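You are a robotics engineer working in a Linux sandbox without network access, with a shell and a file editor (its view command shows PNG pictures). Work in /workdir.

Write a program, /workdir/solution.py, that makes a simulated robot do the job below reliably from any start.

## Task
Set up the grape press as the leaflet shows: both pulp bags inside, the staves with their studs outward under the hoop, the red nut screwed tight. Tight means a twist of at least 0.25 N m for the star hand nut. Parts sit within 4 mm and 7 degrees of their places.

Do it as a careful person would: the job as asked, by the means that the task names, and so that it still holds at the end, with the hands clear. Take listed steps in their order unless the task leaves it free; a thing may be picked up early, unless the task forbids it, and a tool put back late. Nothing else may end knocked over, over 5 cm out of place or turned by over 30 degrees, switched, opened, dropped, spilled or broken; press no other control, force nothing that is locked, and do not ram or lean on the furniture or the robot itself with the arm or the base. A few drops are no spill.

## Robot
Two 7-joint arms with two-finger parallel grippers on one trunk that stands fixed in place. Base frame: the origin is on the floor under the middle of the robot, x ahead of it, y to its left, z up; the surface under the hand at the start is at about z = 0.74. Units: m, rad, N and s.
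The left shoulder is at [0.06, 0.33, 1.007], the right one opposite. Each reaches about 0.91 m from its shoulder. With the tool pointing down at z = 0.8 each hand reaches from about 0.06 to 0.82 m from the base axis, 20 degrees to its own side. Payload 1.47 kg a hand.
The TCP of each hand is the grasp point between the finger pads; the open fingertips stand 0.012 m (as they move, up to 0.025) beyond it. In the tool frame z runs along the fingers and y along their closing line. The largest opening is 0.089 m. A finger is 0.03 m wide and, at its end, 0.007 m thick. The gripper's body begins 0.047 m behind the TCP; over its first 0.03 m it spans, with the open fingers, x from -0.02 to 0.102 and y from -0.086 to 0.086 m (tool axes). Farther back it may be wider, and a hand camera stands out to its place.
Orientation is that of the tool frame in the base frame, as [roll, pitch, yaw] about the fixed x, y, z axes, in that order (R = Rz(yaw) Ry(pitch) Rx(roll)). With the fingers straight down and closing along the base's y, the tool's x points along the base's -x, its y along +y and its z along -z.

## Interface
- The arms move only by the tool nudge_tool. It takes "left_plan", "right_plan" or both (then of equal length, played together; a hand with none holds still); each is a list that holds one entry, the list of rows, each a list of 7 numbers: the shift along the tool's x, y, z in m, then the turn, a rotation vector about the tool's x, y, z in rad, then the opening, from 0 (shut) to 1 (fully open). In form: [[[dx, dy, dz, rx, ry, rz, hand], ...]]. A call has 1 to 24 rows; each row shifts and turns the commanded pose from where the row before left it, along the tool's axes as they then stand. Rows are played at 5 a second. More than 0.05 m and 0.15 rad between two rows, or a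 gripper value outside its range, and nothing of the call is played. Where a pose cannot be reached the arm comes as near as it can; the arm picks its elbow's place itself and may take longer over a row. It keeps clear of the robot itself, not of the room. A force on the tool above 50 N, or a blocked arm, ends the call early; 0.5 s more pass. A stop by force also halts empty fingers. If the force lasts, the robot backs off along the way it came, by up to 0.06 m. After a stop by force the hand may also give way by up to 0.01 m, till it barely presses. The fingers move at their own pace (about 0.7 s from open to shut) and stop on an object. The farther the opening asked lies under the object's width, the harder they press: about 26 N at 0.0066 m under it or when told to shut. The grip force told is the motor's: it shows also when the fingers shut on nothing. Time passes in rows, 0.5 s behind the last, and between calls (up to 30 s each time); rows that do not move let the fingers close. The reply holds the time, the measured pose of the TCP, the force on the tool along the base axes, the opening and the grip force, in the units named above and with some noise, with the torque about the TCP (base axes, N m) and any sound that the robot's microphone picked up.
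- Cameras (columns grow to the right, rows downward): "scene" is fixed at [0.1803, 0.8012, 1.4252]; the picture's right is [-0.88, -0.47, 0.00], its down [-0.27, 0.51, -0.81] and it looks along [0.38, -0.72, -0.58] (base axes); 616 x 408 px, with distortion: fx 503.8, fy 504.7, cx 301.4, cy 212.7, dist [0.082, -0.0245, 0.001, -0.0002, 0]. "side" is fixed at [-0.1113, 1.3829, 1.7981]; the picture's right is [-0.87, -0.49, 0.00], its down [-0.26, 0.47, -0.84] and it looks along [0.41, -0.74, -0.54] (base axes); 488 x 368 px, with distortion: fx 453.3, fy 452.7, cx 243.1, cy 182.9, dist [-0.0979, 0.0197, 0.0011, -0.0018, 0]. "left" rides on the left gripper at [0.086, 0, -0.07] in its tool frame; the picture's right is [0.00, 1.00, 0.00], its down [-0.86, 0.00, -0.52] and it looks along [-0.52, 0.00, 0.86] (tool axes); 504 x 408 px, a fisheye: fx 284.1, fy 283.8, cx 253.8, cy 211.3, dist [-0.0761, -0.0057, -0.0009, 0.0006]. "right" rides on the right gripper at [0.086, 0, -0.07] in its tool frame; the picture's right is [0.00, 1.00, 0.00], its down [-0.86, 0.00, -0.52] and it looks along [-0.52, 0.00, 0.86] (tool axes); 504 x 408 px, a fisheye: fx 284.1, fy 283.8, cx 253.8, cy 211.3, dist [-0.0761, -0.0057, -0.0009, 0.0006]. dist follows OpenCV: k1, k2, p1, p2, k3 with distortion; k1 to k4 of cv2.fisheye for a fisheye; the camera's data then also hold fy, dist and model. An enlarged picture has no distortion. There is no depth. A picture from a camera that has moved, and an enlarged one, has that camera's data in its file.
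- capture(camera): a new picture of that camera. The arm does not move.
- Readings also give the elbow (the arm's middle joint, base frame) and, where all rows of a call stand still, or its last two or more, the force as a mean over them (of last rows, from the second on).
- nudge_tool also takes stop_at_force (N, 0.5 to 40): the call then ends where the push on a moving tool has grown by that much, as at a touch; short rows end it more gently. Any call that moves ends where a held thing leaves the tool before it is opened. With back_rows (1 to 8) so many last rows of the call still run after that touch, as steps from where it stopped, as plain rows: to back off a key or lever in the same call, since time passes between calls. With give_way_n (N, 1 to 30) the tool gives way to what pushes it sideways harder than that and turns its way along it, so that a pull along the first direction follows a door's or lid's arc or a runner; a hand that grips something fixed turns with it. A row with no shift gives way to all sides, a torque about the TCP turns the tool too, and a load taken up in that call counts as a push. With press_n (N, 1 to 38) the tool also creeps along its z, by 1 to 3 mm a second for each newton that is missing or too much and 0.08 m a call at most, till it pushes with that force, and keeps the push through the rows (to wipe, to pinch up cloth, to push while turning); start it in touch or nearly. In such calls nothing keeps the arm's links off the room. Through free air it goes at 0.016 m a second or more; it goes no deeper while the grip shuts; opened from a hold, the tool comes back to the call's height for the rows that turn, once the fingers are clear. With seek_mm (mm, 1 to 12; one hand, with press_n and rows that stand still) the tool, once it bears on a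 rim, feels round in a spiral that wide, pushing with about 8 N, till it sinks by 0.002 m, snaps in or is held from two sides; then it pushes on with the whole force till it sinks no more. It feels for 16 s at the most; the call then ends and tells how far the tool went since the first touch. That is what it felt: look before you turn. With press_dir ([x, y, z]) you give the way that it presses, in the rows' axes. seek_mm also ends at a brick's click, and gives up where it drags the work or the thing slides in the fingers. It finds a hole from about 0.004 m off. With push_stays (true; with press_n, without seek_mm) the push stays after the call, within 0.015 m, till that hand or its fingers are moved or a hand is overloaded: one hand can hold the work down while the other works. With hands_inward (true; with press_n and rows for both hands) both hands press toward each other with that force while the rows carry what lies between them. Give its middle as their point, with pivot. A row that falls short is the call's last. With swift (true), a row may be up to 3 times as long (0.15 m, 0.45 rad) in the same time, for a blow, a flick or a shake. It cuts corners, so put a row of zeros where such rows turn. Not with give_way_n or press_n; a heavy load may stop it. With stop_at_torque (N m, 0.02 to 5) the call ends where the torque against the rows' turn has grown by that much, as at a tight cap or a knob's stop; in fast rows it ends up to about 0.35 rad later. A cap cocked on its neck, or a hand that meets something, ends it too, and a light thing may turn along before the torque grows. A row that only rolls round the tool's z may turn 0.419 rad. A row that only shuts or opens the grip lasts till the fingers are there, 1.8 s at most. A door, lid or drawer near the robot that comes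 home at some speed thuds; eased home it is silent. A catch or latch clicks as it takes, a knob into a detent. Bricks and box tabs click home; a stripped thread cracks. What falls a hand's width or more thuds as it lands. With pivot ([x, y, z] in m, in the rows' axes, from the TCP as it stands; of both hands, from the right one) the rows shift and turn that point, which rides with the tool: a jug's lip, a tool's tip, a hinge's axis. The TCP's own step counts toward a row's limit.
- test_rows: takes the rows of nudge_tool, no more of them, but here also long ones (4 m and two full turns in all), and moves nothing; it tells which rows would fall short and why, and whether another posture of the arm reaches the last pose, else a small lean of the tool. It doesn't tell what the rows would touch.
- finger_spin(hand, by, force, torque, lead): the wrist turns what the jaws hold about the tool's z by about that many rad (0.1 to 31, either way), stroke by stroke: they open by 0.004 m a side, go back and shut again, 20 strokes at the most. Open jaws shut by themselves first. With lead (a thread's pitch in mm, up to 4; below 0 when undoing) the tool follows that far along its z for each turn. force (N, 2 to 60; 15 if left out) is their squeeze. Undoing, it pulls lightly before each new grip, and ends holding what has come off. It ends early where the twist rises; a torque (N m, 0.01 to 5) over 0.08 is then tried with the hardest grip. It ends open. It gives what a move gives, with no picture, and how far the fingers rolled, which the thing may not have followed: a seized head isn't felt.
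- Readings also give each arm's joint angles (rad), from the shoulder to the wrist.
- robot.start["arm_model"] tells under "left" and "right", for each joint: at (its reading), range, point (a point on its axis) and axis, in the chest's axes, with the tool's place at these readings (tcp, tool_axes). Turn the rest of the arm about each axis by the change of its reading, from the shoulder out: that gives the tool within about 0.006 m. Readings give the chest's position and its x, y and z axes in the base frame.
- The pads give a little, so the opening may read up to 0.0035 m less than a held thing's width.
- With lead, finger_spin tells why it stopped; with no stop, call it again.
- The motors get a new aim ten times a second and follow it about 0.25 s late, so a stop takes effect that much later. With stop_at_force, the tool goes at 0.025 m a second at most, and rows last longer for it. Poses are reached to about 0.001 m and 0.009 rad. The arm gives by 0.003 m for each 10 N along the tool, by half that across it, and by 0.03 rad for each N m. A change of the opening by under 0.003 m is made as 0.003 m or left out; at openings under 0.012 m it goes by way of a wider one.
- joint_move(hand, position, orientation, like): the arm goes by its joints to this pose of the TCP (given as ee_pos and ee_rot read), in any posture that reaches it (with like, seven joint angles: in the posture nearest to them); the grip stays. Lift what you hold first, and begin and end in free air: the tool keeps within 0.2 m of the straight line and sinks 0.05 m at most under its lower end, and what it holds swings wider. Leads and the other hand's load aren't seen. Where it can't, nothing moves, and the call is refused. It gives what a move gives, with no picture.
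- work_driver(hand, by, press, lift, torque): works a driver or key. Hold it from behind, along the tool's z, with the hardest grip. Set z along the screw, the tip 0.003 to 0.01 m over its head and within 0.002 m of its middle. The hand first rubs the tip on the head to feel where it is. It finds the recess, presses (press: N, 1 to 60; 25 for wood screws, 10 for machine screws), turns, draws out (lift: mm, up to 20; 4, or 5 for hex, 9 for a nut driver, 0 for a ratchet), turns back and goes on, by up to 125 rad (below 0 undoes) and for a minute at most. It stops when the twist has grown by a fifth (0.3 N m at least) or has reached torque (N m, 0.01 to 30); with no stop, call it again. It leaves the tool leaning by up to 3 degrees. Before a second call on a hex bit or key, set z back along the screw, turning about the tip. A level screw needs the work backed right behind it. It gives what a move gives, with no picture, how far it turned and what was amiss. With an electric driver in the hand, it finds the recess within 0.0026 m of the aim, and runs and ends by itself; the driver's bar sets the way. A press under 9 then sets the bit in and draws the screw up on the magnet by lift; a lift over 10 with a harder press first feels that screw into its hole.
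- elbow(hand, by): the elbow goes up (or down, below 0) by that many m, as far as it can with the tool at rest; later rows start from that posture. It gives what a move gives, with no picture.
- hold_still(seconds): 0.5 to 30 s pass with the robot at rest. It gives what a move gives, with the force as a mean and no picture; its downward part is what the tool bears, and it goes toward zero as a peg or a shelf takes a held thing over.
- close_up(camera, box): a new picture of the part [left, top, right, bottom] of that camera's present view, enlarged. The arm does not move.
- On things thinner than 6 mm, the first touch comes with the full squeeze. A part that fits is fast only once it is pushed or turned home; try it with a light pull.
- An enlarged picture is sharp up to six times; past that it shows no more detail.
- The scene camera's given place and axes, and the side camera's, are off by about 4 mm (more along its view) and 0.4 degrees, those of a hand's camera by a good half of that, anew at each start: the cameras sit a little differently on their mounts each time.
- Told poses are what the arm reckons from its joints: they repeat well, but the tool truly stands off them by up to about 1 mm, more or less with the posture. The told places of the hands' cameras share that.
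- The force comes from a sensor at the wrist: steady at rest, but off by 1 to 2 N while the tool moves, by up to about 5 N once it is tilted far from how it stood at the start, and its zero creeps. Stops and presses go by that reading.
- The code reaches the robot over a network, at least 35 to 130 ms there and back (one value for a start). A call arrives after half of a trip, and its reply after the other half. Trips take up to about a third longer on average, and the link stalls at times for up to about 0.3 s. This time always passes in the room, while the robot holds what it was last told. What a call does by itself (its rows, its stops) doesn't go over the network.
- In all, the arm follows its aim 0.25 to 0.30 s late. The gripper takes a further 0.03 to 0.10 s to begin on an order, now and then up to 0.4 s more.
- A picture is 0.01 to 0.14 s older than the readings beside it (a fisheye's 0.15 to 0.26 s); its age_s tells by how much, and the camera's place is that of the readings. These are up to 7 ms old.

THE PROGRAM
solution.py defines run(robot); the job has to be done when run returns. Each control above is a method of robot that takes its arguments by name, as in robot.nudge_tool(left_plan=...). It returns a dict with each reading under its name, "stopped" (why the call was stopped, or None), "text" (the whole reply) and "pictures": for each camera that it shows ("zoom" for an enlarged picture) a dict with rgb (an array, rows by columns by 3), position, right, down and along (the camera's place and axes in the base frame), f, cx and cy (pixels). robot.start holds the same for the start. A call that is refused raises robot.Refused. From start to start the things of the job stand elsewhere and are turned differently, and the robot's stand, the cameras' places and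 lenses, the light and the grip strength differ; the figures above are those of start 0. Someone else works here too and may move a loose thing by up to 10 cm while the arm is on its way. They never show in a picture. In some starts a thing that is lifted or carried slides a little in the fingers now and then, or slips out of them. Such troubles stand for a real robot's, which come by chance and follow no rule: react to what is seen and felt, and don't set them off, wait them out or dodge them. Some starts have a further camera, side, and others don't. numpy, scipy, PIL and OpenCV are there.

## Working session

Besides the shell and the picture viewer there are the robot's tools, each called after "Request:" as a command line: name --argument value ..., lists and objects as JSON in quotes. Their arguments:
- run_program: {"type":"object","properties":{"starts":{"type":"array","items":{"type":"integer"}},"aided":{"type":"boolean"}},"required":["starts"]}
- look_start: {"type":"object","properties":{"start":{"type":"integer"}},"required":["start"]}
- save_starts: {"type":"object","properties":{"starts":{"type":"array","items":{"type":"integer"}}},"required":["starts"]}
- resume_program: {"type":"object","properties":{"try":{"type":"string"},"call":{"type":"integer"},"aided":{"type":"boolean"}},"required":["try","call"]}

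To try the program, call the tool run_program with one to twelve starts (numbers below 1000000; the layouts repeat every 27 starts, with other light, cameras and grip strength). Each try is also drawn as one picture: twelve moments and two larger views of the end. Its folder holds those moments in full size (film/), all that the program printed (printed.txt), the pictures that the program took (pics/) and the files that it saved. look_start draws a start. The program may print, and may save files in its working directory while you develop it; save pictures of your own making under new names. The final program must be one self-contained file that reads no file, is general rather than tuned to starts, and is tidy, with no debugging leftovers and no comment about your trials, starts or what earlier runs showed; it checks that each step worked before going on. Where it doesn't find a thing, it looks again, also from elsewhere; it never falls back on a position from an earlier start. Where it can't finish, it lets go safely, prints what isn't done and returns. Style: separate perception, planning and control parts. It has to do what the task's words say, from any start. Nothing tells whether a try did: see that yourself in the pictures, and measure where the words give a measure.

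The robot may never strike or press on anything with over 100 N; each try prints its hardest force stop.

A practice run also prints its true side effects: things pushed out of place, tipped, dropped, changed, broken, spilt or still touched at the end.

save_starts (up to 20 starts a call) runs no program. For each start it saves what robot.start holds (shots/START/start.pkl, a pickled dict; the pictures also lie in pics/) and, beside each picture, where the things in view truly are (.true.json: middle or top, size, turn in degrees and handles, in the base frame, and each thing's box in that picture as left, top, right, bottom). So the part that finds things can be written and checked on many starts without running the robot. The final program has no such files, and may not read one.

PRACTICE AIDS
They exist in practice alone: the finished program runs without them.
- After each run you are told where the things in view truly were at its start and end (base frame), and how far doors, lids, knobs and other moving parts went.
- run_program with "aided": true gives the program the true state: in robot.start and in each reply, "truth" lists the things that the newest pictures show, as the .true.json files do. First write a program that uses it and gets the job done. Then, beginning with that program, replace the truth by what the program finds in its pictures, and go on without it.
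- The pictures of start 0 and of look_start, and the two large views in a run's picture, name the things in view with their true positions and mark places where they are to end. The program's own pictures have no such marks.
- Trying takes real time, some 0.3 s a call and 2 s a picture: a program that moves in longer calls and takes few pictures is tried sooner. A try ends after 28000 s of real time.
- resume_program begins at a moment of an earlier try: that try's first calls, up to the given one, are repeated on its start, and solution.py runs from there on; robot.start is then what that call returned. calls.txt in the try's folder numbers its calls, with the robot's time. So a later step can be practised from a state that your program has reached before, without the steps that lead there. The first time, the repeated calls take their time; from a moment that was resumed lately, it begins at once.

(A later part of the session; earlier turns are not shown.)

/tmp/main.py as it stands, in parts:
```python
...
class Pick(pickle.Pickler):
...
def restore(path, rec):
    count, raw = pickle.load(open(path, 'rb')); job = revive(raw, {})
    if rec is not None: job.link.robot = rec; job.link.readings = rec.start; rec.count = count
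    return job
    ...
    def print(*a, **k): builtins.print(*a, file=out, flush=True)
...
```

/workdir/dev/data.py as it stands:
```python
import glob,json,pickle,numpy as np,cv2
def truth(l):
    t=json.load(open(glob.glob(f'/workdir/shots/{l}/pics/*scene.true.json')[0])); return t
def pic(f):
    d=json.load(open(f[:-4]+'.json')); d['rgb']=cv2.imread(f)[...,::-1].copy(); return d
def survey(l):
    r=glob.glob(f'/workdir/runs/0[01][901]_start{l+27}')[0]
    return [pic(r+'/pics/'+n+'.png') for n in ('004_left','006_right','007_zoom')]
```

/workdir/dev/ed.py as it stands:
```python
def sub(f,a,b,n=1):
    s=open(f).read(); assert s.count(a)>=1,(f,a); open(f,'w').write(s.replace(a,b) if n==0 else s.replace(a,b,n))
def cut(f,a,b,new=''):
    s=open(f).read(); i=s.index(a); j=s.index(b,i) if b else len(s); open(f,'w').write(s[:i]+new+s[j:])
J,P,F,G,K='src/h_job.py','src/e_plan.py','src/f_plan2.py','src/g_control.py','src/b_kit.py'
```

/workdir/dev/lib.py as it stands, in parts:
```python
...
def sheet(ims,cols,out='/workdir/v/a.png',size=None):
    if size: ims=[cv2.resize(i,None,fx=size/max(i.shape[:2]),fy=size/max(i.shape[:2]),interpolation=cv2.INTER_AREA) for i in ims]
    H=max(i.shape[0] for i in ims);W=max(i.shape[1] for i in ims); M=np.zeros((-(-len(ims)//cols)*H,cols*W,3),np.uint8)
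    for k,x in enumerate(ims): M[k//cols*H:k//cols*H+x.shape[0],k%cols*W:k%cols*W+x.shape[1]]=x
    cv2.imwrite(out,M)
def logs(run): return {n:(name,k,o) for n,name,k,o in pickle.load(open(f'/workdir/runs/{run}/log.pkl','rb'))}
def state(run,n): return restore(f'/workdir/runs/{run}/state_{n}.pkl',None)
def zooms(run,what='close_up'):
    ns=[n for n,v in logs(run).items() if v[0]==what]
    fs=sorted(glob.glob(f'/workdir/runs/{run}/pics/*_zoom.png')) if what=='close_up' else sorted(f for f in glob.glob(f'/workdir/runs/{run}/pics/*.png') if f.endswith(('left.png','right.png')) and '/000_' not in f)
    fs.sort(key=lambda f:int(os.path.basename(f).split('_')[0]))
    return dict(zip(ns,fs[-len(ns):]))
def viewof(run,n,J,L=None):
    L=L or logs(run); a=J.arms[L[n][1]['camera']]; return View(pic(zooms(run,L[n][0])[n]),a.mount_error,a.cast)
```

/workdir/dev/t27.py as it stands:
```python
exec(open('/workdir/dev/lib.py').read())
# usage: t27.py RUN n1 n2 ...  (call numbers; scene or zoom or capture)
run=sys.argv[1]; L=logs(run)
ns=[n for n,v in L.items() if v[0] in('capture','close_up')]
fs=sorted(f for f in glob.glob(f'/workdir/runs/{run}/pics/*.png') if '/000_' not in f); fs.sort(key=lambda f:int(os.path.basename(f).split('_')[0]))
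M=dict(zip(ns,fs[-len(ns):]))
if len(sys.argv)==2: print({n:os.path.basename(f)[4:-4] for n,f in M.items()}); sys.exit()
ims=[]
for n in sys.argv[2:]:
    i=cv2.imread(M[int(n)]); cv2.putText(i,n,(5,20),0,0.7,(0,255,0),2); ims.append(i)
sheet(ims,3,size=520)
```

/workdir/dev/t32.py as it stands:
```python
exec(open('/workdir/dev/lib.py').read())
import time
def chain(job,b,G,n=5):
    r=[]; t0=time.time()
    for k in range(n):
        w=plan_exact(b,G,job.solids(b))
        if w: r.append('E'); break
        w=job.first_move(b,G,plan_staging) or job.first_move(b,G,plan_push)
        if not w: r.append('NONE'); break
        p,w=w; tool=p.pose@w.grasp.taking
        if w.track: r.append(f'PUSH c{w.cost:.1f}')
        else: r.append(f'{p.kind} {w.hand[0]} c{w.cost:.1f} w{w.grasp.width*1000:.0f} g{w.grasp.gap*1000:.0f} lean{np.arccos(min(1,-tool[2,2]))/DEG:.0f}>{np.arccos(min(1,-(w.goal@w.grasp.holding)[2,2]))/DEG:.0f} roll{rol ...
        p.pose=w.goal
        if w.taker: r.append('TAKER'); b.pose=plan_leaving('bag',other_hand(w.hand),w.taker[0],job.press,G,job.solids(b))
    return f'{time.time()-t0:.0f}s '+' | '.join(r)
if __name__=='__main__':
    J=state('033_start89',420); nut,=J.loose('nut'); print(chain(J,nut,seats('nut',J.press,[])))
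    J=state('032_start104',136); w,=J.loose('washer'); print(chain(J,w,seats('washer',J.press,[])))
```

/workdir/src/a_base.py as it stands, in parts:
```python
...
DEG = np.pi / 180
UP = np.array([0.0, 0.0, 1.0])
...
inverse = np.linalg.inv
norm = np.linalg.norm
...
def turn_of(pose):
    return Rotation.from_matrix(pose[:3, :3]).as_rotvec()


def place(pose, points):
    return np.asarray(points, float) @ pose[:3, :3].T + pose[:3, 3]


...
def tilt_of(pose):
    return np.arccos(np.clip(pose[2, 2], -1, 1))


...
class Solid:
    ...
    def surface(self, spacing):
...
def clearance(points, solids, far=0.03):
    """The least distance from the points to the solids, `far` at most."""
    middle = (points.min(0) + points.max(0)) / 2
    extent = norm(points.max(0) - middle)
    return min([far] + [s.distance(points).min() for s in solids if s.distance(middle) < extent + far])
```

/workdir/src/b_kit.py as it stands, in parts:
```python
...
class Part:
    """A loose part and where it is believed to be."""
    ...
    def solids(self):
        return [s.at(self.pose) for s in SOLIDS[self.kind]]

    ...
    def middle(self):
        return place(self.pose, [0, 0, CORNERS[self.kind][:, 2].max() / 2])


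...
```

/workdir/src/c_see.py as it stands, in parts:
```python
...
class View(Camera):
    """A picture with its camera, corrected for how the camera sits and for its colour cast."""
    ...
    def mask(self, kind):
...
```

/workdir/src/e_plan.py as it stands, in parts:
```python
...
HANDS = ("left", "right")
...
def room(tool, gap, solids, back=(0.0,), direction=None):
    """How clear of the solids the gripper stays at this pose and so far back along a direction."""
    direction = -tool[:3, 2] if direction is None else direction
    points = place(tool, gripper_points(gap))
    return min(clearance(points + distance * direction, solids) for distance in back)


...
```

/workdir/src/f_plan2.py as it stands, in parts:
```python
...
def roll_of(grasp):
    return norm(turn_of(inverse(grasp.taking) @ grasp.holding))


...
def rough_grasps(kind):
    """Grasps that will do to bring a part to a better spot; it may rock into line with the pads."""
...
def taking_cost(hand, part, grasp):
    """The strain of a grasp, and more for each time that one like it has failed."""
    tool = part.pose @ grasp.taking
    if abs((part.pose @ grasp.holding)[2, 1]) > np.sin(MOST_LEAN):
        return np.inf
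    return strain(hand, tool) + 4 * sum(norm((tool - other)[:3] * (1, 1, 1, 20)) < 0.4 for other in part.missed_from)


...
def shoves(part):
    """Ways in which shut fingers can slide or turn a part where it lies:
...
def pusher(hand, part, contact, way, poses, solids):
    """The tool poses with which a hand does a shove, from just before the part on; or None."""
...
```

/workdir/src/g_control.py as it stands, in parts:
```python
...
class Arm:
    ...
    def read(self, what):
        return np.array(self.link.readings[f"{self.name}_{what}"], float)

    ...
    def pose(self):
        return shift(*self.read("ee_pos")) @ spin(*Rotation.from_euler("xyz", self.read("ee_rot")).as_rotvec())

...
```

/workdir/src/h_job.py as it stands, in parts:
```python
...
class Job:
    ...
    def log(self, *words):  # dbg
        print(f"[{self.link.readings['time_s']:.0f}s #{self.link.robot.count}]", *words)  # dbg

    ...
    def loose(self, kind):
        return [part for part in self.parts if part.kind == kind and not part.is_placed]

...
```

View /workdir/v/a.png

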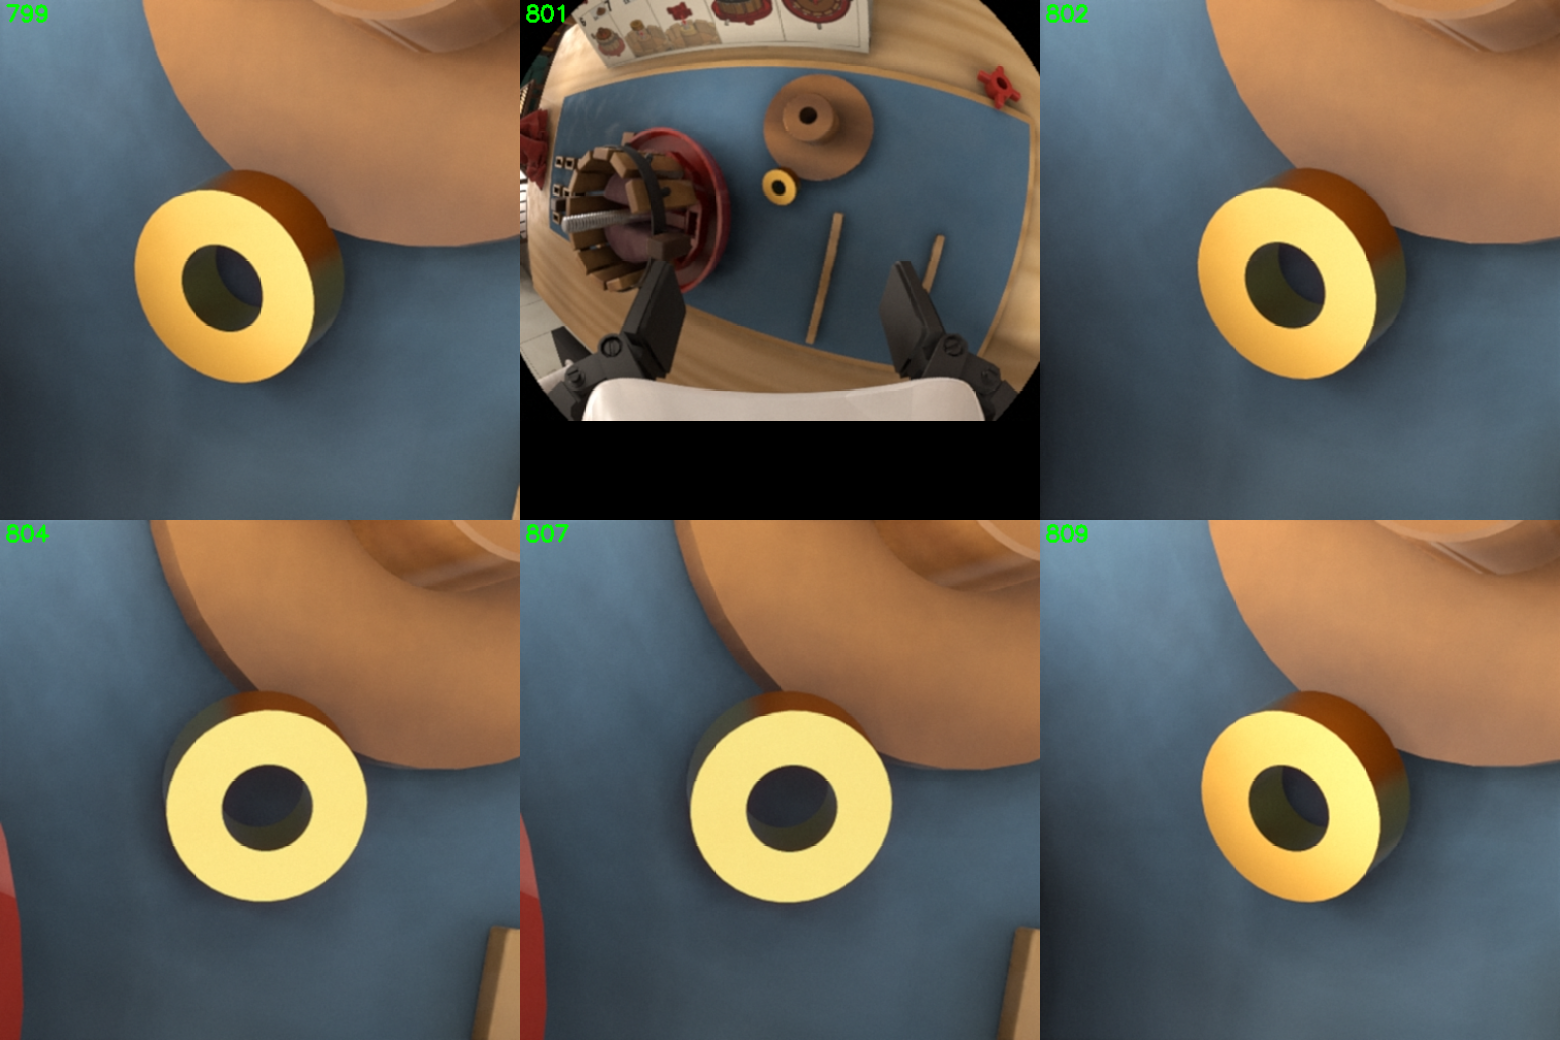

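```bash
cd /workdir && sed -n 53,100p src/c_see.py; python3 - <<'E'
exec(open('/workdir/dev/lib.py').read())
J=state('035_start101',789); L=logs('035_start101')
for n in (797,799,802,804):
    v=viewof('035_start101',n,J,L); m=v.mask('washer'); h,w=m.shape
    p=v.rgb[int(h*.66),int(w*.47)]; print(n,m.sum(),p.round(), np.log(p[0]/p[1]).round(2),np.log(p[2]/p[1]).round(2), J.arms['right'].cast)
E
```

```text
class View(Camera):
    """A picture with its camera, corrected for how the camera sits and for its colour cast."""

    def __init__(self, picture, mount_error=np.eye(4), cast=(0.0, 0.0)):
        super().__init__(picture)
        self.pose = self.pose @ mount_error
        gains = np.exp([-cast[0], 0, -cast[1]]).astype(np.float32)
        self.rgb = cv2.GaussianBlur(picture["rgb"].astype(np.float32), (0, 0), 0.9) * gains
        self.burnt = picture["rgb"][..., 0] > 246
        self.bluish = picture["rgb"][..., 2] > 0.93 * picture["rgb"][..., 1]
        logs = np.log(self.rgb + 2)
        self.warm, self.cool = logs[..., 0] - logs[..., 1], logs[..., 2] - logs[..., 1]

    def mask(self, kind):
        warm, cool, lit = self.warm, self.cool, self.rgb.max(-1) > 14
        if kind == "nut" and self.fisheye is None:
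            found = (warm > 0.25) & (warm + cool > 0.24)
        elif kind in ("pan", "nut"):
            found = (warm > 0.50) & (warm + cool > 0.27)
        elif kind == "washer":
            found = cool + 0.45 * warm < -0.46
        elif kind == "bag":
            found = (warm + cool > 0.13) & (warm > 0.05) & (warm < 0.62) & (cool > 0.35 * warm - 0.24)
            found |= self.burnt & self.bluish
        elif kind == "plate":
            found = (warm > 0.27) & (warm < 0.62) & (warm + cool < 0.30) & (cool + 0.45 * warm > -0.46)
        elif kind == "mat":
            found = (warm < -0.08) & (cool > 0.0)
        else:
            found = (warm > 0.08) & (warm < 0.62) & (warm + cool < 0.13) | self.burnt
        return found & lit

    def sample(self, image, points):
        """The image's values at the points, zero where the picture does not show them."""
        pixels = self.project(points)
        return map_coordinates(image.astype(np.float32), [pixels[..., 1], pixels[..., 0]], order=1)


def colour_cast(view):
    """How far the table top's colour, the commonest warm one in a wide view, is from its usual one."""
    tints = np.stack([view.warm, view.cool], -1)[view.rgb[..., 1] > 50]
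    tint = TABLE_TINT
    for reach in (0.22, 0.12, 0.08):
        near = tints[norm(tints - tint, axis=1) < reach]
        tint = np.median(near, 0) if len(near) > 500 else tint
    return tint - TABLE_TINT


797 11499 [236. 245. 157.] -0.03 -0.44 [ 0.07634478 -0.08104485]
799 24391 [230. 191.  93.] 0.19 -0.72 [ 0.07634478 -0.08104485]
802 24439 [227. 183.  85.] 0.21 -0.77 [ 0.07634478 -0.08104485]
804 1602 [232. 229. 145.] 0.01 -0.46 [ 0.07634478 -0.08104485]
```

```bash
cd /workdir && cat > dev/t33.py <<'E'
exec(open('/workdir/dev/lib.py').read())
import random
from multiprocessing import Pool
def one(run):
    out=[]
    st=sorted(glob.glob(f'/workdir/runs/{run}/state_*.pkl'))
    if not st: return out
    try: J=restore(st[0],None); L=logs(run)
    except Exception: return out
    for what in ('capture','close_up'):
        Z=zooms(run,what) if what=='close_up' else None
        fs=glob.glob(f'/workdir/runs/{run}/pics/*_zoom.png') if what=='close_up' else [f for f in glob.glob(f'/workdir/runs/{run}/pics/*.png') if f.endswith(('left.png','right.png'))]
        for f in fs:
            cam='left' if f.endswith('left.png') else 'right'
            if what=='close_up':
                ns=[n for n,g in Z.items() if g==f]
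                if not ns: continue
                cam=L[ns[0]][1]['camera']
            v=View(pic(f),np.eye(4),J.arms[cam].cast); old=v.mask('washer')
            new=v.burnt&(v.warm+v.cool<-0.3)&~old
            k=cv2.medianBlur(new.astype(np.uint8),5).sum()
            if k>30: out.append((int(k),f))
    return out
runs=[os.path.basename(r) for r in sorted(glob.glob('/workdir/runs/0[23][0-9]_*'))]
with Pool(4) as p: R=sum(p.map(one,runs),[])
R.sort(reverse=True); print(len(R)); 
for k,f in R[:24]: print(k,f[14:])
ims=[cv2.imread(f) for k,f in R[:24]]; sheet(ims,6,size=250)
E
time python3 dev/t33.py
```

```text
58
21070 035_start101/pics/856_zoom.png
20928 035_start101/pics/859_zoom.png
16536 026_start83/pics/279_zoom.png
12386 035_start101/pics/849_zoom.png
10737 035_start101/pics/846_zoom.png
9659 035_start101/pics/929_zoom.png
9381 035_start101/pics/937_zoom.png
9045 035_start101/pics/844_zoom.png
8622 033_start125/pics/227_zoom.png
6815 035_start101/pics/932_zoom.png
6338 035_start101/pics/935_zoom.png
5846 026_start104/pics/388_zoom.png
4943 033_start115/pics/386_zoom.png
4746 026_start83/pics/267_zoom.png
3957 026_start83/pics/251_zoom.png
2983 033_start125/pics/140_zoom.png
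2120 033_start83/pics/190_zoom.png
1966 033_start83/pics/036_zoom.png
1865 025_start83/pics/036_zoom.png
1853 026_start83/pics/036_zoom.png
872 035_start101/pics/851_zoom.png
651 026_start83/pics/202_zoom.png
593 035_start101/pics/881_zoom.png
592 032_start70/pics/201_zoom.png
real	1m2.927s
user	1m28.158s
sys	0m6.327s
```

View /workdir/v/a.png

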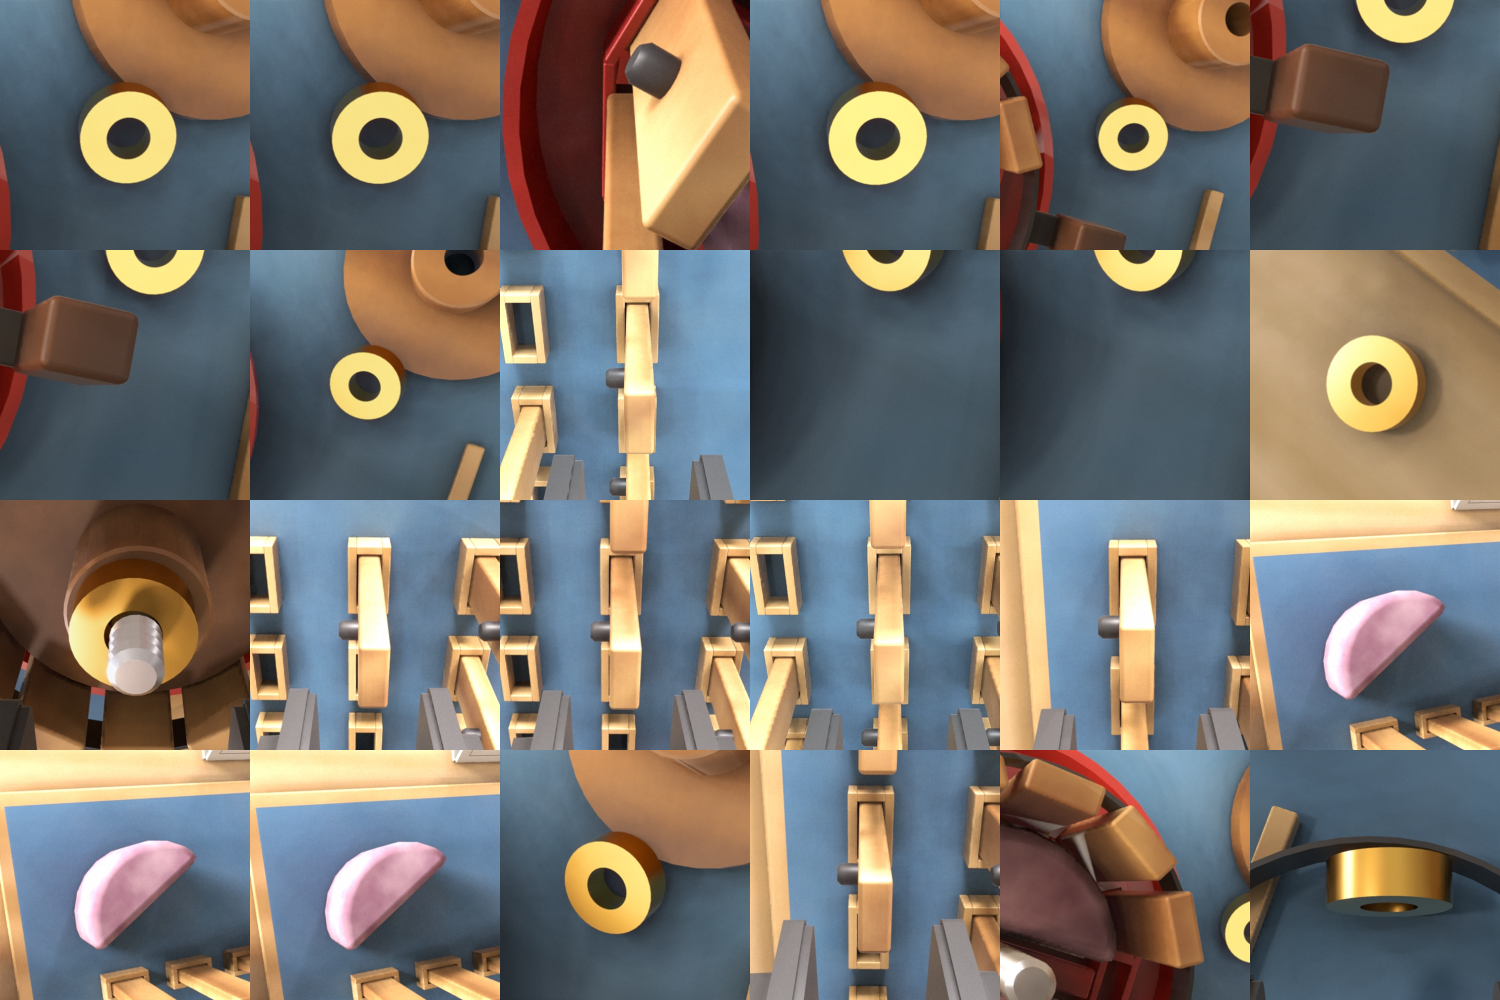

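```bash
cd /workdir && cp -r src src_bak9 && python3 - <<'E'
exec(open('dev/ed.py').read())
sub('src/c_see.py','            found = cool + 0.45 * warm < -0.46\n','            found = (cool + 0.45 * warm < -0.46) | self.burnt & (warm + cool < -0.32)\n')
E
cat > dev/t34.py <<'E'
__name__='x'; exec(open('/workdir/dev/t32.py').read())
for run,n in (('035_start101',423),('035_start101',592),('035_start104',481)):
    J=state(run,n); 
    for s in J.loose('stave'):
        if tilt_of(s.pose)>0.2 or s.is_disturbed:
            print(run,n,place(inverse(J.press),s.middle()).round(3),'axis',s.pose[:3,2].round(2),'stud',s.pose[:3,0].round(2),J.press[:3,3].round(3), len(J.loose('stave')))
            sol=J.solids(s)
            ok=[(g,h) for g in rough_grasps('stave') for h in HANDS if taking_cost(h,s,g)<np.inf]
            print(' reachable',len(ok))
            R=sorted(((room(s.pose@g.taking,g.width,sol),g.width,h,round(np.arccos(-(s.pose@g.taking)[2,2])/DEG),round(roll_of(g)/DEG)) for g,h in ok),reverse=True)
            print([(round(r[0]*1000,1),)+r[1:] for r in R[:8]])
            for c,w,p in shoves(s):
                body=np.vstack([q.surface(0.012) for q in Part('stave',np.eye(4)).solids()])
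                cl=min(clearance(place(pose, body) + 0.005 * UP, sol) for pose in p[1:])
                print('   shove',w.round(1),round(norm((p[-1]-p[0])[:3,3]),3),round(norm(turn_of(inverse(p[0])@p[-1]))/DEG),round(cl*1000,1), cl>=-0.001 and pusher('left',s,c,w,p,sol) is not None)
E
time python3 dev/t34.py
```

```text
035_start101 423 [0.043 0.095 0.005] axis [ 1.   -0.01  0.02] stud [-0.02  0.02  1.  ] [ 0.653 -0.073  0.752] 8
 reachable 724
[(np.float64(-2.2), 0.025, 'left', 23, 20), (np.float64(-2.8), 0.025, 'left', 21, 20), (np.float64(-3.3), 0.025, 'left', 9, 0), (np.float64(-3.4), 0.025, 'left', 9, 0), (np.float64(-3.7), 0.025, 'left', 21, 20), (np.float64(-4.2), 0.025, 'left', 21, 20), (np.float64(-4.3), 0.025, 'left', 27, 20), (np.float64(-4.3), 0.025, 'left', 31, 20)]
   shove [ 1. -0.  0.] 0.03 0 -10.0 False
   shove [ 1. -0.  0.] 0.06 0 -9.6 False
   shove [ 1. -0.  0.] 0.1 0 -8.1 False
   shove [0. 1. 0.] 0.03 0 -2.6 False
   shove [0. 1. 0.] 0.06 0 -4.5 False
   shove [0. 1. 0.] 0.1 0 -4.7 False
   shove [-0.2  1.   0. ] 0.011 25 -14.1 False
   shove [-0.3  0.9  0. ] 0.018 40 -14.3 False
   shove [-0.5  0.9  0. ] 0.024 55 -14.3 False
   shove [0.2 1.  0. ] 0.03 25 -3.9 False
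   shove [0.4 0.9 0. ] 0.047 40 -3.2 False
   shove [0.5 0.9 0. ] 0.064 55 -3.9 False
   shove [-1.  0.  0.] 0.03 0 -10.0 False
   shove [-1.  0.  0.] 0.06 0 -10.0 False
   shove [-1.  0.  0.] 0.1 0 -10.0 False
   shove [-0. -1.  0.] 0.03 0 -15.1 False
   shove [-0. -1.  0.] 0.06 0 -17.3 False
   shove [-0. -1.  0.] 0.1 0 -17.3 False
   shove [-0.2 -1.   0. ] 0.011 25 -11.0 False
   shove [-0.4 -0.9  0. ] 0.018 40 -15.8 False
   shove [-0.5 -0.9  0. ] 0.024 55 -17.1 False
   shove [ 0.2 -1.   0. ] 0.03 25 -14.5 False
   shove [ 0.3 -0.9  0. ] 0.047 40 -14.7 False
   shove [ 0.5 -0.9  0. ] 0.064 55 -14.7 False
035_start101 592 [-0.041  0.247  0.012] axis [0.03 1.   0.01] stud [ 0.63 -0.01 -0.77] [ 0.653 -0.073  0.752] 4
 reachable 1140
[(np.float64(0.2), 0.025, 'left', 48, 20), (np.float64(0.2), 0.025, 'left', 48, 20), (np.float64(-0.2), 0.025, 'left', 37, 20), (np.float64(-0.2), 0.025, 'left', 37, 20), (np.float64(-0.6), 0.025, 'left', 27, 20), (np.float64(-0.6), 0.025, 'left', 27, 20), (np.float64(-0.6), 0.025, 'left', 42, 20), (np.float64(-0.6), 0.025, 'left', 42, 20)]
   shove [0. 1. 0.] 0.03 0 -0.6 True
   shove [0. 1. 0.] 0.06 0 -2.6 False
   shove [0. 1. 0.] 0.1 0 -2.9 False
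   shove [-1.  0.  0.] 0.03 0 -5.3 False
   shove [-1.  0.  0.] 0.06 0 -5.5 False
   shove [-1.  0.  0.] 0.1 0 -5.3 False
   shove [-1.  -0.2  0. ] 0.011 25 -4.1 False
   shove [-0.9 -0.3  0. ] 0.018 40 -5.5 False
   shove [-0.9 -0.4  0. ] 0.024 55 -5.5 False
   shove [-1.   0.2  0. ] 0.03 25 -5.3 False
   shove [-0.9  0.4  0. ] 0.047 40 -5.3 False
   shove [-0.9  0.5  0. ] 0.064 55 -5.3 False
   shove [-0. -1.  0.] 0.03 0 0.5 True
   shove [-0. -1.  0.] 0.06 0 0.8 True
   shove [-0. -1.  0.] 0.1 0 2.4 True
   shove [ 1. -0.  0.] 0.03 0 -5.6 False
   shove [ 1. -0.  0.] 0.06 0 -5.3 False
   shove [ 1. -0.  0.] 0.1 0 -5.6 False
   shove [ 1.  -0.2  0. ] 0.011 25 -5.5 False
   shove [ 0.9 -0.4  0. ] 0.018 40 -5.5 False
   shove [ 0.9 -0.5  0. ] 0.024 55 -5.5 False
   shove [1.  0.2 0. ] 0.03 25 -5.3 False
   shove [0.9 0.3 0. ] 0.047 40 -5.3 False
   shove [0.9 0.4 0. ] 0.064 55 -5.1 False
035_start104 481 [ 0.198  0.129 -0.001] axis [-0.   -1.    0.01] stud [ 0.22 -0.01 -0.98] [ 0.653 -0.012  0.752] 12
 reachable 228
[(np.float64(-7.4), 0.025, 'left', 32, 20), (np.float64(-7.4), 0.025, 'left', 32, 20), (np.float64(-7.5), 0.025, 'left', 32, 20), (np.float64(-7.5), 0.025, 'left', 32, 20), (np.float64(-7.5), 0.025, 'left', 33, 20), (np.float64(-7.5), 0.025, 'left', 33, 20), (np.float64(-7.6), 0.025, 'left', 32, 20), (np.float64(-7.6), 0.025, 'left', 32, 20)]
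   shove [-0. -1.  0.] 0.03 0 -6.4 False
   shove [-0. -1.  0.] 0.06 0 -6.3 False
   shove [-0. -1.  0.] 0.1 0 -6.3 False
   shove [ 1. -0.  0.] 0.03 0 -32.4 False
   shove [ 1. -0.  0.] 0.06 0 -47.4 False
   shove [ 1. -0.  0.] 0.1 0 -46.9 False
   shove [1.  0.2 0. ] 0.011 25 -30.4 False
   shove [0.9 0.3 0. ] 0.018 40 -37.7 False
   shove [0.9 0.5 0. ] 0.024 55 -45.3 False
   shove [ 1.  -0.2  0. ] 0.03 25 -31.1 False
   shove [ 0.9 -0.3  0. ] 0.047 40 -37.1 False
   shove [ 0.9 -0.5  0. ] 0.064 55 -45.9 False
   shove [0. 1. 0.] 0.03 0 -6.6 False
   shove [0. 1. 0.] 0.06 0 -6.7 False
   shove [0. 1. 0.] 0.1 0 -6.6 False
   shove [-1.  0.  0.] 0.03 0 -9.3 False
   shove [-1.  0.  0.] 0.06 0 -9.3 False
   shove [-1.  0.  0.] 0.1 0 -9.3 False
   shove [-1.   0.2  0. ] 0.011 25 -15.1 False
   shove [-0.9  0.3  0. ] 0.018 40 -18.5 False
   shove [-0.9  0.5  0. ] 0.024 55 -20.3 False
   shove [-1.  -0.2  0. ] 0.03 25 -14.2 False
   shove [-0.9 -0.3  0. ] 0.047 40 -17.7 False
   shove [-0.9 -0.5  0. ] 0.064 55 -19.6 False
035_start104 481 [-0.048  0.153  0.047] axis [-0.7  -0.01  0.72] stud [-0.72  0.   -0.7 ] [ 0.653 -0.012  0.752] 12
 reachable 3773
[(np.float64(20.5), 0.025, 'right', 21, 20), (np.float64(20.5), 0.025, 'left', 21, 20), (np.float64(20.5), 0.025, 'right', 21, 20), (np.float64(20.1), 0.025, 'right', 25, 20), (np.float64(20.1), 0.025, 'left', 25, 20), (np.float64(20.1), 0.025, 'right', 21, 20), (np.float64(20.1), 0.025, 'left', 21, 20), (np.float64(20.1), 0.025, 'right', 21, 20)]
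   shove [-1. -0.  0.] 0.03 0 -4.6 False
   shove [-1. -0.  0.] 0.06 0 -4.9 False
   shove [-1. -0.  0.] 0.1 0 -5.0 False
   shove [ 0. -1.  0.] 0.03 0 -0.7 False
   shove [ 0. -1.  0.] 0.06 0 -11.7 False
   shove [ 0. -1.  0.] 0.1 0 -18.4 False
   shove [ 0.2 -1.   0. ] 0.007 25 -1.9 False
   shove [ 0.3 -0.9  0. ] 0.011 40 -1.9 False
   shove [ 0.5 -0.9  0. ] 0.015 55 -1.8 False
   shove [-0.2 -1.   0. ] 0.022 25 -3.7 False
   shove [-0.3 -0.9  0. ] 0.034 40 -4.0 False
   shove [-0.5 -0.9  0. ] 0.046 55 -3.9 False
   shove [1. 0. 0.] 0.03 0 -0.4 False
   shove [1. 0. 0.] 0.06 0 -0.4 False
   shove [1. 0. 0.] 0.1 0 -0.4 False
   shove [-0.  1.  0.] 0.03 0 -1.1 False
   shove [-0.  1.  0.] 0.06 0 -4.4 False
   shove [-0.  1.  0.] 0.1 0 -4.5 False
   shove [0.2 1.  0. ] 0.007 25 -2.0 False
   shove [0.3 0.9 0. ] 0.011 40 -2.0 False
   shove [0.5 0.9 0. ] 0.015 55 -2.0 False
   shove [-0.2  1.   0. ] 0.022 25 -3.9 False
   shove [-0.3  0.9  0. ] 0.034 40 -4.0 False
   shove [-0.5  0.9  0. ] 0.046 55 -4.0 False
035_start104 481 [0.037 0.273 0.048] axis [0.02 0.21 0.98] stud [-1.    0.    0.03] [ 0.653 -0.012  0.752] 12
 reachable 2179
[(30.0, 0.01, 'left', 33, 0), (30.0, 0.01, 'left', 33, 0), (30.0, 0.01, 'left', 26, 0), (30.0, 0.01, 'left', 26, 0), (30.0, 0.01, 'left', 26, 0), (30.0, 0.01, 'left', 26, 0), (30.0, 0.01, 'left', 21, 20), (30.0, 0.01, 'left', 21, 20)]
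   shove [0.1 1.  0. ] 0.03 0 -6.1 False
   shove [0.1 1.  0. ] 0.06 0 -6.3 False
   shove [0.1 1.  0. ] 0.1 0 -6.0 False
   shove [-1.   0.1  0. ] 0.03 0 -6.9 False
   shove [-1.   0.1  0. ] 0.06 0 -7.4 False
   shove [-1.   0.1  0. ] 0.1 0 -7.3 False
   shove [-1.  -0.1  0. ] 0.0 25 -6.4 False
   shove [-1.  -0.2  0. ] 0.0 40 -7.3 False
   shove [-0.9 -0.4  0. ] 0.0 55 -7.3 False
   shove [-0.9  0.3  0. ] 0.009 25 -7.4 False
   shove [-0.9  0.5  0. ] 0.014 40 -7.4 False
   shove [-0.8  0.6  0. ] 0.019 55 -7.4 False
   shove [-0.1 -1.   0. ] 0.03 0 -5.8 False
   shove [-0.1 -1.   0. ] 0.06 0 -7.4 False
   shove [-0.1 -1.   0. ] 0.1 0 -7.4 False
   shove [ 1.  -0.1  0. ] 0.03 0 -6.3 False
   shove [ 1.  -0.1  0. ] 0.06 0 1.2 False
   shove [ 1.  -0.1  0. ] 0.1 0 4.0 False
   shove [ 0.9 -0.3  0. ] 0.0 25 -6.0 False
   shove [ 0.9 -0.5  0. ] 0.0 40 -7.4 False
   shove [ 0.8 -0.6  0. ] 0.0 55 -7.4 False
   shove [1.  0.1 0. ] 0.009 25 -7.3 False
   shove [1.  0.2 0. ] 0.014 40 -7.3 False
   shove [0.9 0.4 0. ] 0.019 55 -7.3 False
real	1m10.631s
user	1m7.956s
sys	0m0.105s
```

```bash
cd /workdir && nproc; grep -v "boxes\|stud \|elbow\|checkpoint\|settle" runs/035_start104/dbg.txt | sed -n 12,110p | cut -c1-135
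```

```text
2
   grip bag 0.0408 22.6 [-0.5 -0.2  0. ]
DROP bag [0.616 0.117 0.934]
[71s #37] SETBACK dropped bag
   recognise bag [0.6783 0.1789 0.832 ] yaw 90.7 tilt 67.0 mis 1.09
   recognise bag [0.6773 0.1698 0.819 ] yaw -92.0 tilt 69.9 mis 2.93
   recognise bag [0.6781 0.178  0.8314] yaw 94.2 tilt 64.7 mis 1.94
   recognise bag [0.6782 0.1816 0.8387] yaw 91.7 tilt 71.3 mis 1.23
[134s #91] take bag left cost 8.1 w 0.055 0.078 roll 0 lean [25, 47] to [0.462 0.018 0.863] 47
   again bag [-2.2 -2.5 -0. ] [-0.  -0.   1.9] mis 1.27
   grip bag 0.0592 23.0 [-0.1  0.5  0. ]
DROP bag [0.601 0.127 0.955]
[160s #99] SETBACK dropped bag
[164s #101]   elsewhere bag 0.088 [0.66  0.183 0.752]
   recognise bag [0.6459 0.159  0.7771] yaw 130.2 tilt 38.3 mis 0.77
   recognise bag [0.6602 0.1683 0.7681] yaw 130.8 tilt 21.4 mis 1.33
[173s #109] take stave left cost 0.4 w 0.01 0.027 roll 0 lean [0, 0] to [0.467 0.107 0.74 ] 0
   recognise bag [0.6463 0.1584 0.7774] yaw 130.7 tilt 39.1 mis 0.74
[308s #140] take stave left cost 0.4 w 0.01 0.027 roll 0 lean [10, 0] to [0.467 0.107 0.74 ] 0
   grip stave 0.0104 22.5 [1.5 0.4 0.4]
[361s #149] put down [ 0.0014 -0.0007  0.0075] [-0.4  0.   0.1]
   recognise bag [0.6457 0.1584 0.7774] yaw 130.9 tilt 39.9 mis 0.4
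[555s #200] take stave left cost 0.4 w 0.01 0.027 roll 0 lean [0, 0] to [0.468 0.047 0.74 ] 0
   grip stave 0.01 23.2 [-0.1  0.1  0.4]
[606s #208] put down [ 0.0004 -0.002   0.0002] [-0.1 -0.1  0.1]
   recognise bag [0.6469 0.1579 0.7793] yaw 130.8 tilt 39.6 mis 0.45
[846s #274] take stave left cost 0.4 w 0.01 0.027 roll 0 lean [0, 0] to [0.467 0.167 0.74 ] 0
   grip stave 0.01 22.7 [-0.1  0.2  2.6]
[899s #283] put down [-0.0006 -0.0042  0.0012] [-0.1  0.3  0.7]
   recognise bag [0.6459 0.1582 0.7777] yaw 130.9 tilt 39.8 mis 0.41
[1025s #320] take bag left cost 4.0 w 0.04 0.061 roll 6 lean [21, 20] to [ 0.466 -0.073  0.74 ] 0
   again bag [-0. -0.  0.] [-0.  -0.   0.1] mis 0.68
   missed [-3.3 17.5 38.9] [0.  0.2 0.6]
[1050s #326]   elsewhere bag 0.007 [0.655 0.168 0.752]
   recognise bag [0.6459 0.1578 0.7784] yaw 131.1 tilt 40.4 mis 0.43
[1156s #355] take bag left cost 4.9 w 0.04 0.061 roll 6 lean [22, 20] to [ 0.466 -0.073  0.74 ] 0
   again bag [ 0.7 -0.3  0. ] [ 0.  -0.  -0.8] mis 0.72
   missed [-5.7  2.7  3.7] [ 0.  -0.5  1. ]
   RESYNC [ 3.4  4.9 -0.5] [ 0.003  0.004 -0.001] [-0.789  1.19   1.326  1.522 -0.831  1.155 -1.948]
[1193s #364]   elsewhere bag 0.006 [0.655 0.169 0.752]
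   recognise bag [0.6461 0.1581 0.7773] yaw 131.1 tilt 40.1 mis 0.37
[1298s #392] take bag left cost 6.6 w 0.04 0.061 roll 6 lean [29, 30] to [ 0.466 -0.073  0.74 ] 0
   again bag [ 0.4 -1.9  0. ] [ 0.  -0.   0.3] mis 1.07
   grip bag 0.0388 22.6 [ 1.7 -1.2  3.2]
DROP bag [ 0.464 -0.074  0.93 ]
[1335s #400] SETBACK dropped bag
[1342s #403]   elsewhere bag 0.017 [ 0.478 -0.084  0.752]
   recognise bag [ 0.48   -0.0809  0.7409] yaw 63.0 tilt 0.0 mis 0.32
   recognise bag [ 0.4803 -0.0809  0.74  ] yaw 62.5 tilt 0.0 mis 0.24
[1405s #427] take bag left cost 1.2 w 0.04 0.061 roll 0 lean [20, 20] to [ 0.682 -0.012  0.778] 0
   again bag [-0.7 -0.2  0. ] [ 0. -0.  1.] mis 0.96
   grip bag 0.038 23.0 [-0.1 -0.2  0.2]
[1444s #439]   lowered [ 1.3 -0.5  0.8] [ 0.2 -0.1  0.1] [ 0.01 -0.01 -0.02]
   again bag [ 1.8 -3.4  0. ] [ 0.   0.  -0.3] mis 0.99
   recognise bag [0.7558 0.1724 0.754 ] yaw -32.5 tilt 0.0 mis 0.46
[1457s #449] take bag left cost 1.5 w 0.04 0.061 roll 0 lean [20, 20] to [ 0.624 -0.012  0.778] 0
   again bag [-0.1  2.   0. ] [-0.   0.   0.8] mis 0.86
   grip bag 0.038 22.5 [ 0.7 -0.3  0.1]
[1485s #462]   lowered [ 0.2 -0.4  2.3] [ 0.2 -0.2  0.1] [-0.06  0.   -0.01]
   again bag [-0.2 -0.   0. ] [ 0.  -0.  -1.9] mis 1.0
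[1488s #466] stave for 60
[1527s #481] TROUBLE Trouble('the stave lies where no hand can take it')
[1527s #482] stave for 60
[1571s #489] take stave left cost 5.2 w 0.025 0.044 roll 0 lean [1, 45] to [ 0.468 -0.013  0.74 ] 0
   grip stave 0.0252 22.9 [ 0.4 -0.1 -0.2]
[1618s #496] put down [0.0006 0.0001 0.001 ] [ 0.5 -0.1 -0.1]
[1655s #507] take stave left cost 0.0 w 0.01 0.027 roll 0 lean [0, 0] to [0.683 0.041 0.792] 0
   grip stave 0.01 22.2 [-0.2  0.   0. ]
[1672s #515] seen stave [ 0.2 -0.2 -0.1] [-1. -2.  0.] 0.94 pan [-0.7 -0.3] 0.56
[1679s #519] probe [ 0.3 -0.6 -5.4] [-0.1 -0.2 -0.4]
[1681s #520] home [  0.2  -0.8 -13.6] [ 0.1 -0.3  0.2]
[1684s #522] stave for -30
[1690s #523] take stave right cost 0.9 w 0.01 0.027 roll 0 lean [9, 8] to [ 0.705 -0.042  0.792] 0
   grip stave 0.01 22.9 [-0.5  0.3  0.3]
[1709s #531] seen stave [ 1.5 -0.7 -0.1] [ 1. -9. -0.] 1.0 pan [-1.  -0.9] 0.59
[1715s #535] probe [ 0.1  0.7 -4. ] [-0.1  0.5  0.2]
[1718s #536] home [  0.2   1.  -13. ] [-0.5  0.5  0.9]
[1720s #538] stave for -60
[1720s #538] take stave right cost 0.5 w 0.01 0.027 roll 0 lean [1, 0] to [ 0.683 -0.064  0.792] 0
   grip stave 0.01 23.0 [-0.4  0.2  0.3]
[1741s #547] seen stave [ 0.8 -0.8  0. ] [ 0. -4. -0.] 1.0 pan [-1.1 -0.6] 0.78
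[1747s #551] probe [ 0.3  0.2 -4.9] [0.1 1.2 0.2]
[1749s #552] home [  0.4  -0.2 -13.6] [0.1 0.7 0.2]
[1752s #554] stave for 30
[1756s #555] take stave left cost 0.6 w 0.01 0.027 roll 0 lean [4, 8] to [0.705 0.018 0.792] 0
[1807s #570] take stave left cost 1.0 w 0.01 0.027 roll 0 lean [36, 8] to [0.705 0.018 0.792] 0
   missed [-3.3 21.3 31.5] [-0.1  0.3  0.8]
[1844s #581] take stave left cost 1.9 w 0.01 0.027 roll 0 lean [36, 8] to [0.705 0.018 0.792] 0
   missed [-4.6 20.7 31.6] [ 0.1  0.2 -0.2]
[1888s #592] take stave left cost 2.2 w 0.01 0.027 roll 0 lean [36, 8] to [0.705 0.018 0.792] 0
   missed [-4.8 21.5 32. ] [0.2 0.4 0. ]
[1933s #603] take stave left cost 3.1 w 0.01 0.027 roll 0 lean [36, 8] to [0.705 0.018 0.792] 0
   missed [-5.5 21.3 32.3] [0.4 0.2 0.2]
[1977s #614] take stave left cost 3.3 w 0.01 0.027 roll 0 lean [19, 24] to [0.705 0.018 0.792] 0
[2019s #623] take stave left cost 3.4 w 0.01 0.027 roll 0 lean [35, 8] to [0.705 0.018 0.792] 0
   missed [-4.9 20.3 31.7] [0.1 0.2 0.3]
[2063s #634] take stave left cost 4.2 w 0.01 0.027 roll 0 lean [20, 24] to [0.705 0.018 0.792] 0
   missed [-4.5  7.3 19.7] [-0.8  0.2  1.1]
[2107s #644] take stave left cost 4.5 w 0.01 0.027 roll 0 lean [19, 24] to [0.705 0.018 0.792] 0
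[2149s #652] take stave left cost 4.3 w 0.01 0.027 roll 0 lean [35, 8] to [0.705 0.018 0.792] 0
```

```bash
cd /workdir && python3 - <<'E'
exec(open('/workdir/dev/lib.py').read())
L=logs('035_start104')
for n in range(555,583):
    name,k,o=L[n]; print(n,name,{a:b for a,b in k.items() if 'plan' not in a and a!='box'},o.get('stopped'),o.get('left_ee_pos'),o.get('left_force'),o.get('left_finger_gap'))
E
grep -n "#570\]" -B6 -A6 runs/035_start104/dbg.txt | cut -c1-160; python3 dev/t27.py 035_start104 | tr ',' '\n' | awk -F: '$1>554 && $1<600 || $1>320 && $1<330' | tr -d "'" | tr '\n' ' '
```

```text
555 nudge_tool {} None [0.3999, 0.4592, 1.0301] [0.3, -0.1, -0.3] 0.018
556 elbow {'hand': 'left', 'by': 0.2} None [0.3998, 0.4594, 1.0302] [0.1, 0.0, 0.0] 0.018
557 nudge_tool {} None [0.69, 0.2745, 0.9084] [0.0, 0.0, -0.1] 0.0272
558 close_up {'camera': 'left'} None None None None
559 nudge_tool {} None [0.6741, 0.314, 0.9451] [0.1, 0.0, -0.2] 0.0888
560 close_up {'camera': 'left'} None None None None
561 nudge_tool {} None [0.5889, 0.2719, 0.9234] [0.1, -0.1, -0.2] 0.0888
562 close_up {'camera': 'left'} None None None None
563 nudge_tool {} None [0.6634, 0.212, 0.9451] [-0.1, -0.2, -0.2] 0.0888
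564 close_up {'camera': 'left'} None None None None
565 nudge_tool {} None [0.6575, 0.174, 0.9654] [0.0, 0.0, -0.1] 0.0888
566 close_up {'camera': 'left'} None None None None
567 nudge_tool {} None [0.5866, 0.2381, 0.9444] [0.0, -0.1, -0.2] 0.0888
568 close_up {'camera': 'left'} None None None None
569 nudge_tool {} None [0.6752, 0.2755, 0.9652] [0.0, 0.0, -0.2] 0.0888
570 close_up {'camera': 'left'} None None None None
571 nudge_tool {} None [0.6728, 0.2896, 0.8821] [0.1, 0.2, -0.2] 0.0276
572 close_up {'camera': 'left'} None None None None
573 nudge_tool {'stop_at_force': 5} stopped in row 1 (left hand): the force on the tool changed by as much as was asked; the commanded pose now lies on the row's line, as far along as the tool got [0.6753, 0.2821, 0.8733] [-0.1, 0.3, 0.8] 0.0276
574 nudge_tool {} None [0.6733, 0.2893, 0.8819] [0.1, 0.1, -0.4] 0.0276
575 elbow {'hand': 'left', 'by': 0.2} None [0.6732, 0.2892, 0.8816] [-0.1, 0.0, -0.2] 0.0276
576 nudge_tool {} None [0.6747, 0.2754, 0.9445] [-0.1, 0.1, -0.3] 0.0884
577 close_up {'camera': 'left'} None None None None
578 nudge_tool {} None [0.5862, 0.2382, 0.923] [-0.3, 0.0, -0.3] 0.0884
579 close_up {'camera': 'left'} None None None None
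580 nudge_tool {} None [0.6566, 0.1732, 0.9443] [-0.1, 0.0, -0.1] 0.0884
581 close_up {'camera': 'left'} None None None None
582 nudge_tool {} None [0.6727, 0.2888, 0.8819] [0.3, -0.1, -0.1] 0.0272
345-   settle [-2.   0.2] 0.78
346-   boxes 203 [(np.float64(0.85), [685.0, 222.0, 797.0], np.True_), (np.float64(0.84), [685.0, 222.0, 798.0], np.True_), (np.float64(0.78), [691.0, 260.0, 80
347-   stud [np.float64(-0.35), np.float64(-0.33), np.float64(-0.37), np.float64(0.35)]
348-[1778s #564] found stave [0.6848 0.2216 0.7974] tilt 44 stud [-1.   -0.07 -0.07]
349-   boxes 135 [(np.float64(0.89), [684.0, 222.0, 798.0], np.True_), (np.float64(0.81), [691.0, 260.0, 803.0], np.True_), (np.float64(0.74), [684.0, 222.0, 79
350-   stud [np.float64(-0.39), np.float64(-0.37), np.float64(-0.21), np.float64(0.44)]
351:[1807s #570] found stave [0.6844 0.2218 0.7976] tilt 44 stud [-1.   -0.07 -0.06]
352:[1807s #570] take stave left cost 1.0 w 0.01 0.027 roll 0 lean [36, 8] to [0.705 0.018 0.792] 0
353-   settle [0.1 0.1] 0.76
354-   stud [np.float64(0.37), np.float64(-0.21), np.float64(-0.33), np.float64(0.2)]
355-   missed [-3.3 21.3 31.5] [-0.1  0.3  0.8]
356-   elbow 0 -36 -19 1.2999999999999545 [-0.7 -0.5 -0.8]
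357-   settle [2.4 0.4] 0.83
358-   boxes 233 [(np.float64(0.89), [684.0, 222.0, 798.0], np.True_), (np.float64(0.89), [684.0, 222.0, 798.0], np.True_), (np.float64(0.89), [685.0, 222.0, 79
 322: zoom  326: left  327: zoom  329: zoom  558: zoom  560: zoom  562: zoom  564: zoom  566: zoom  568: zoom  570: zoom  572: zoom  577: zoom  579: zoom  581: zoom  583: zoom  587: zoom  590: zoom  592: zoom  595: zoom  599: zoom 
```

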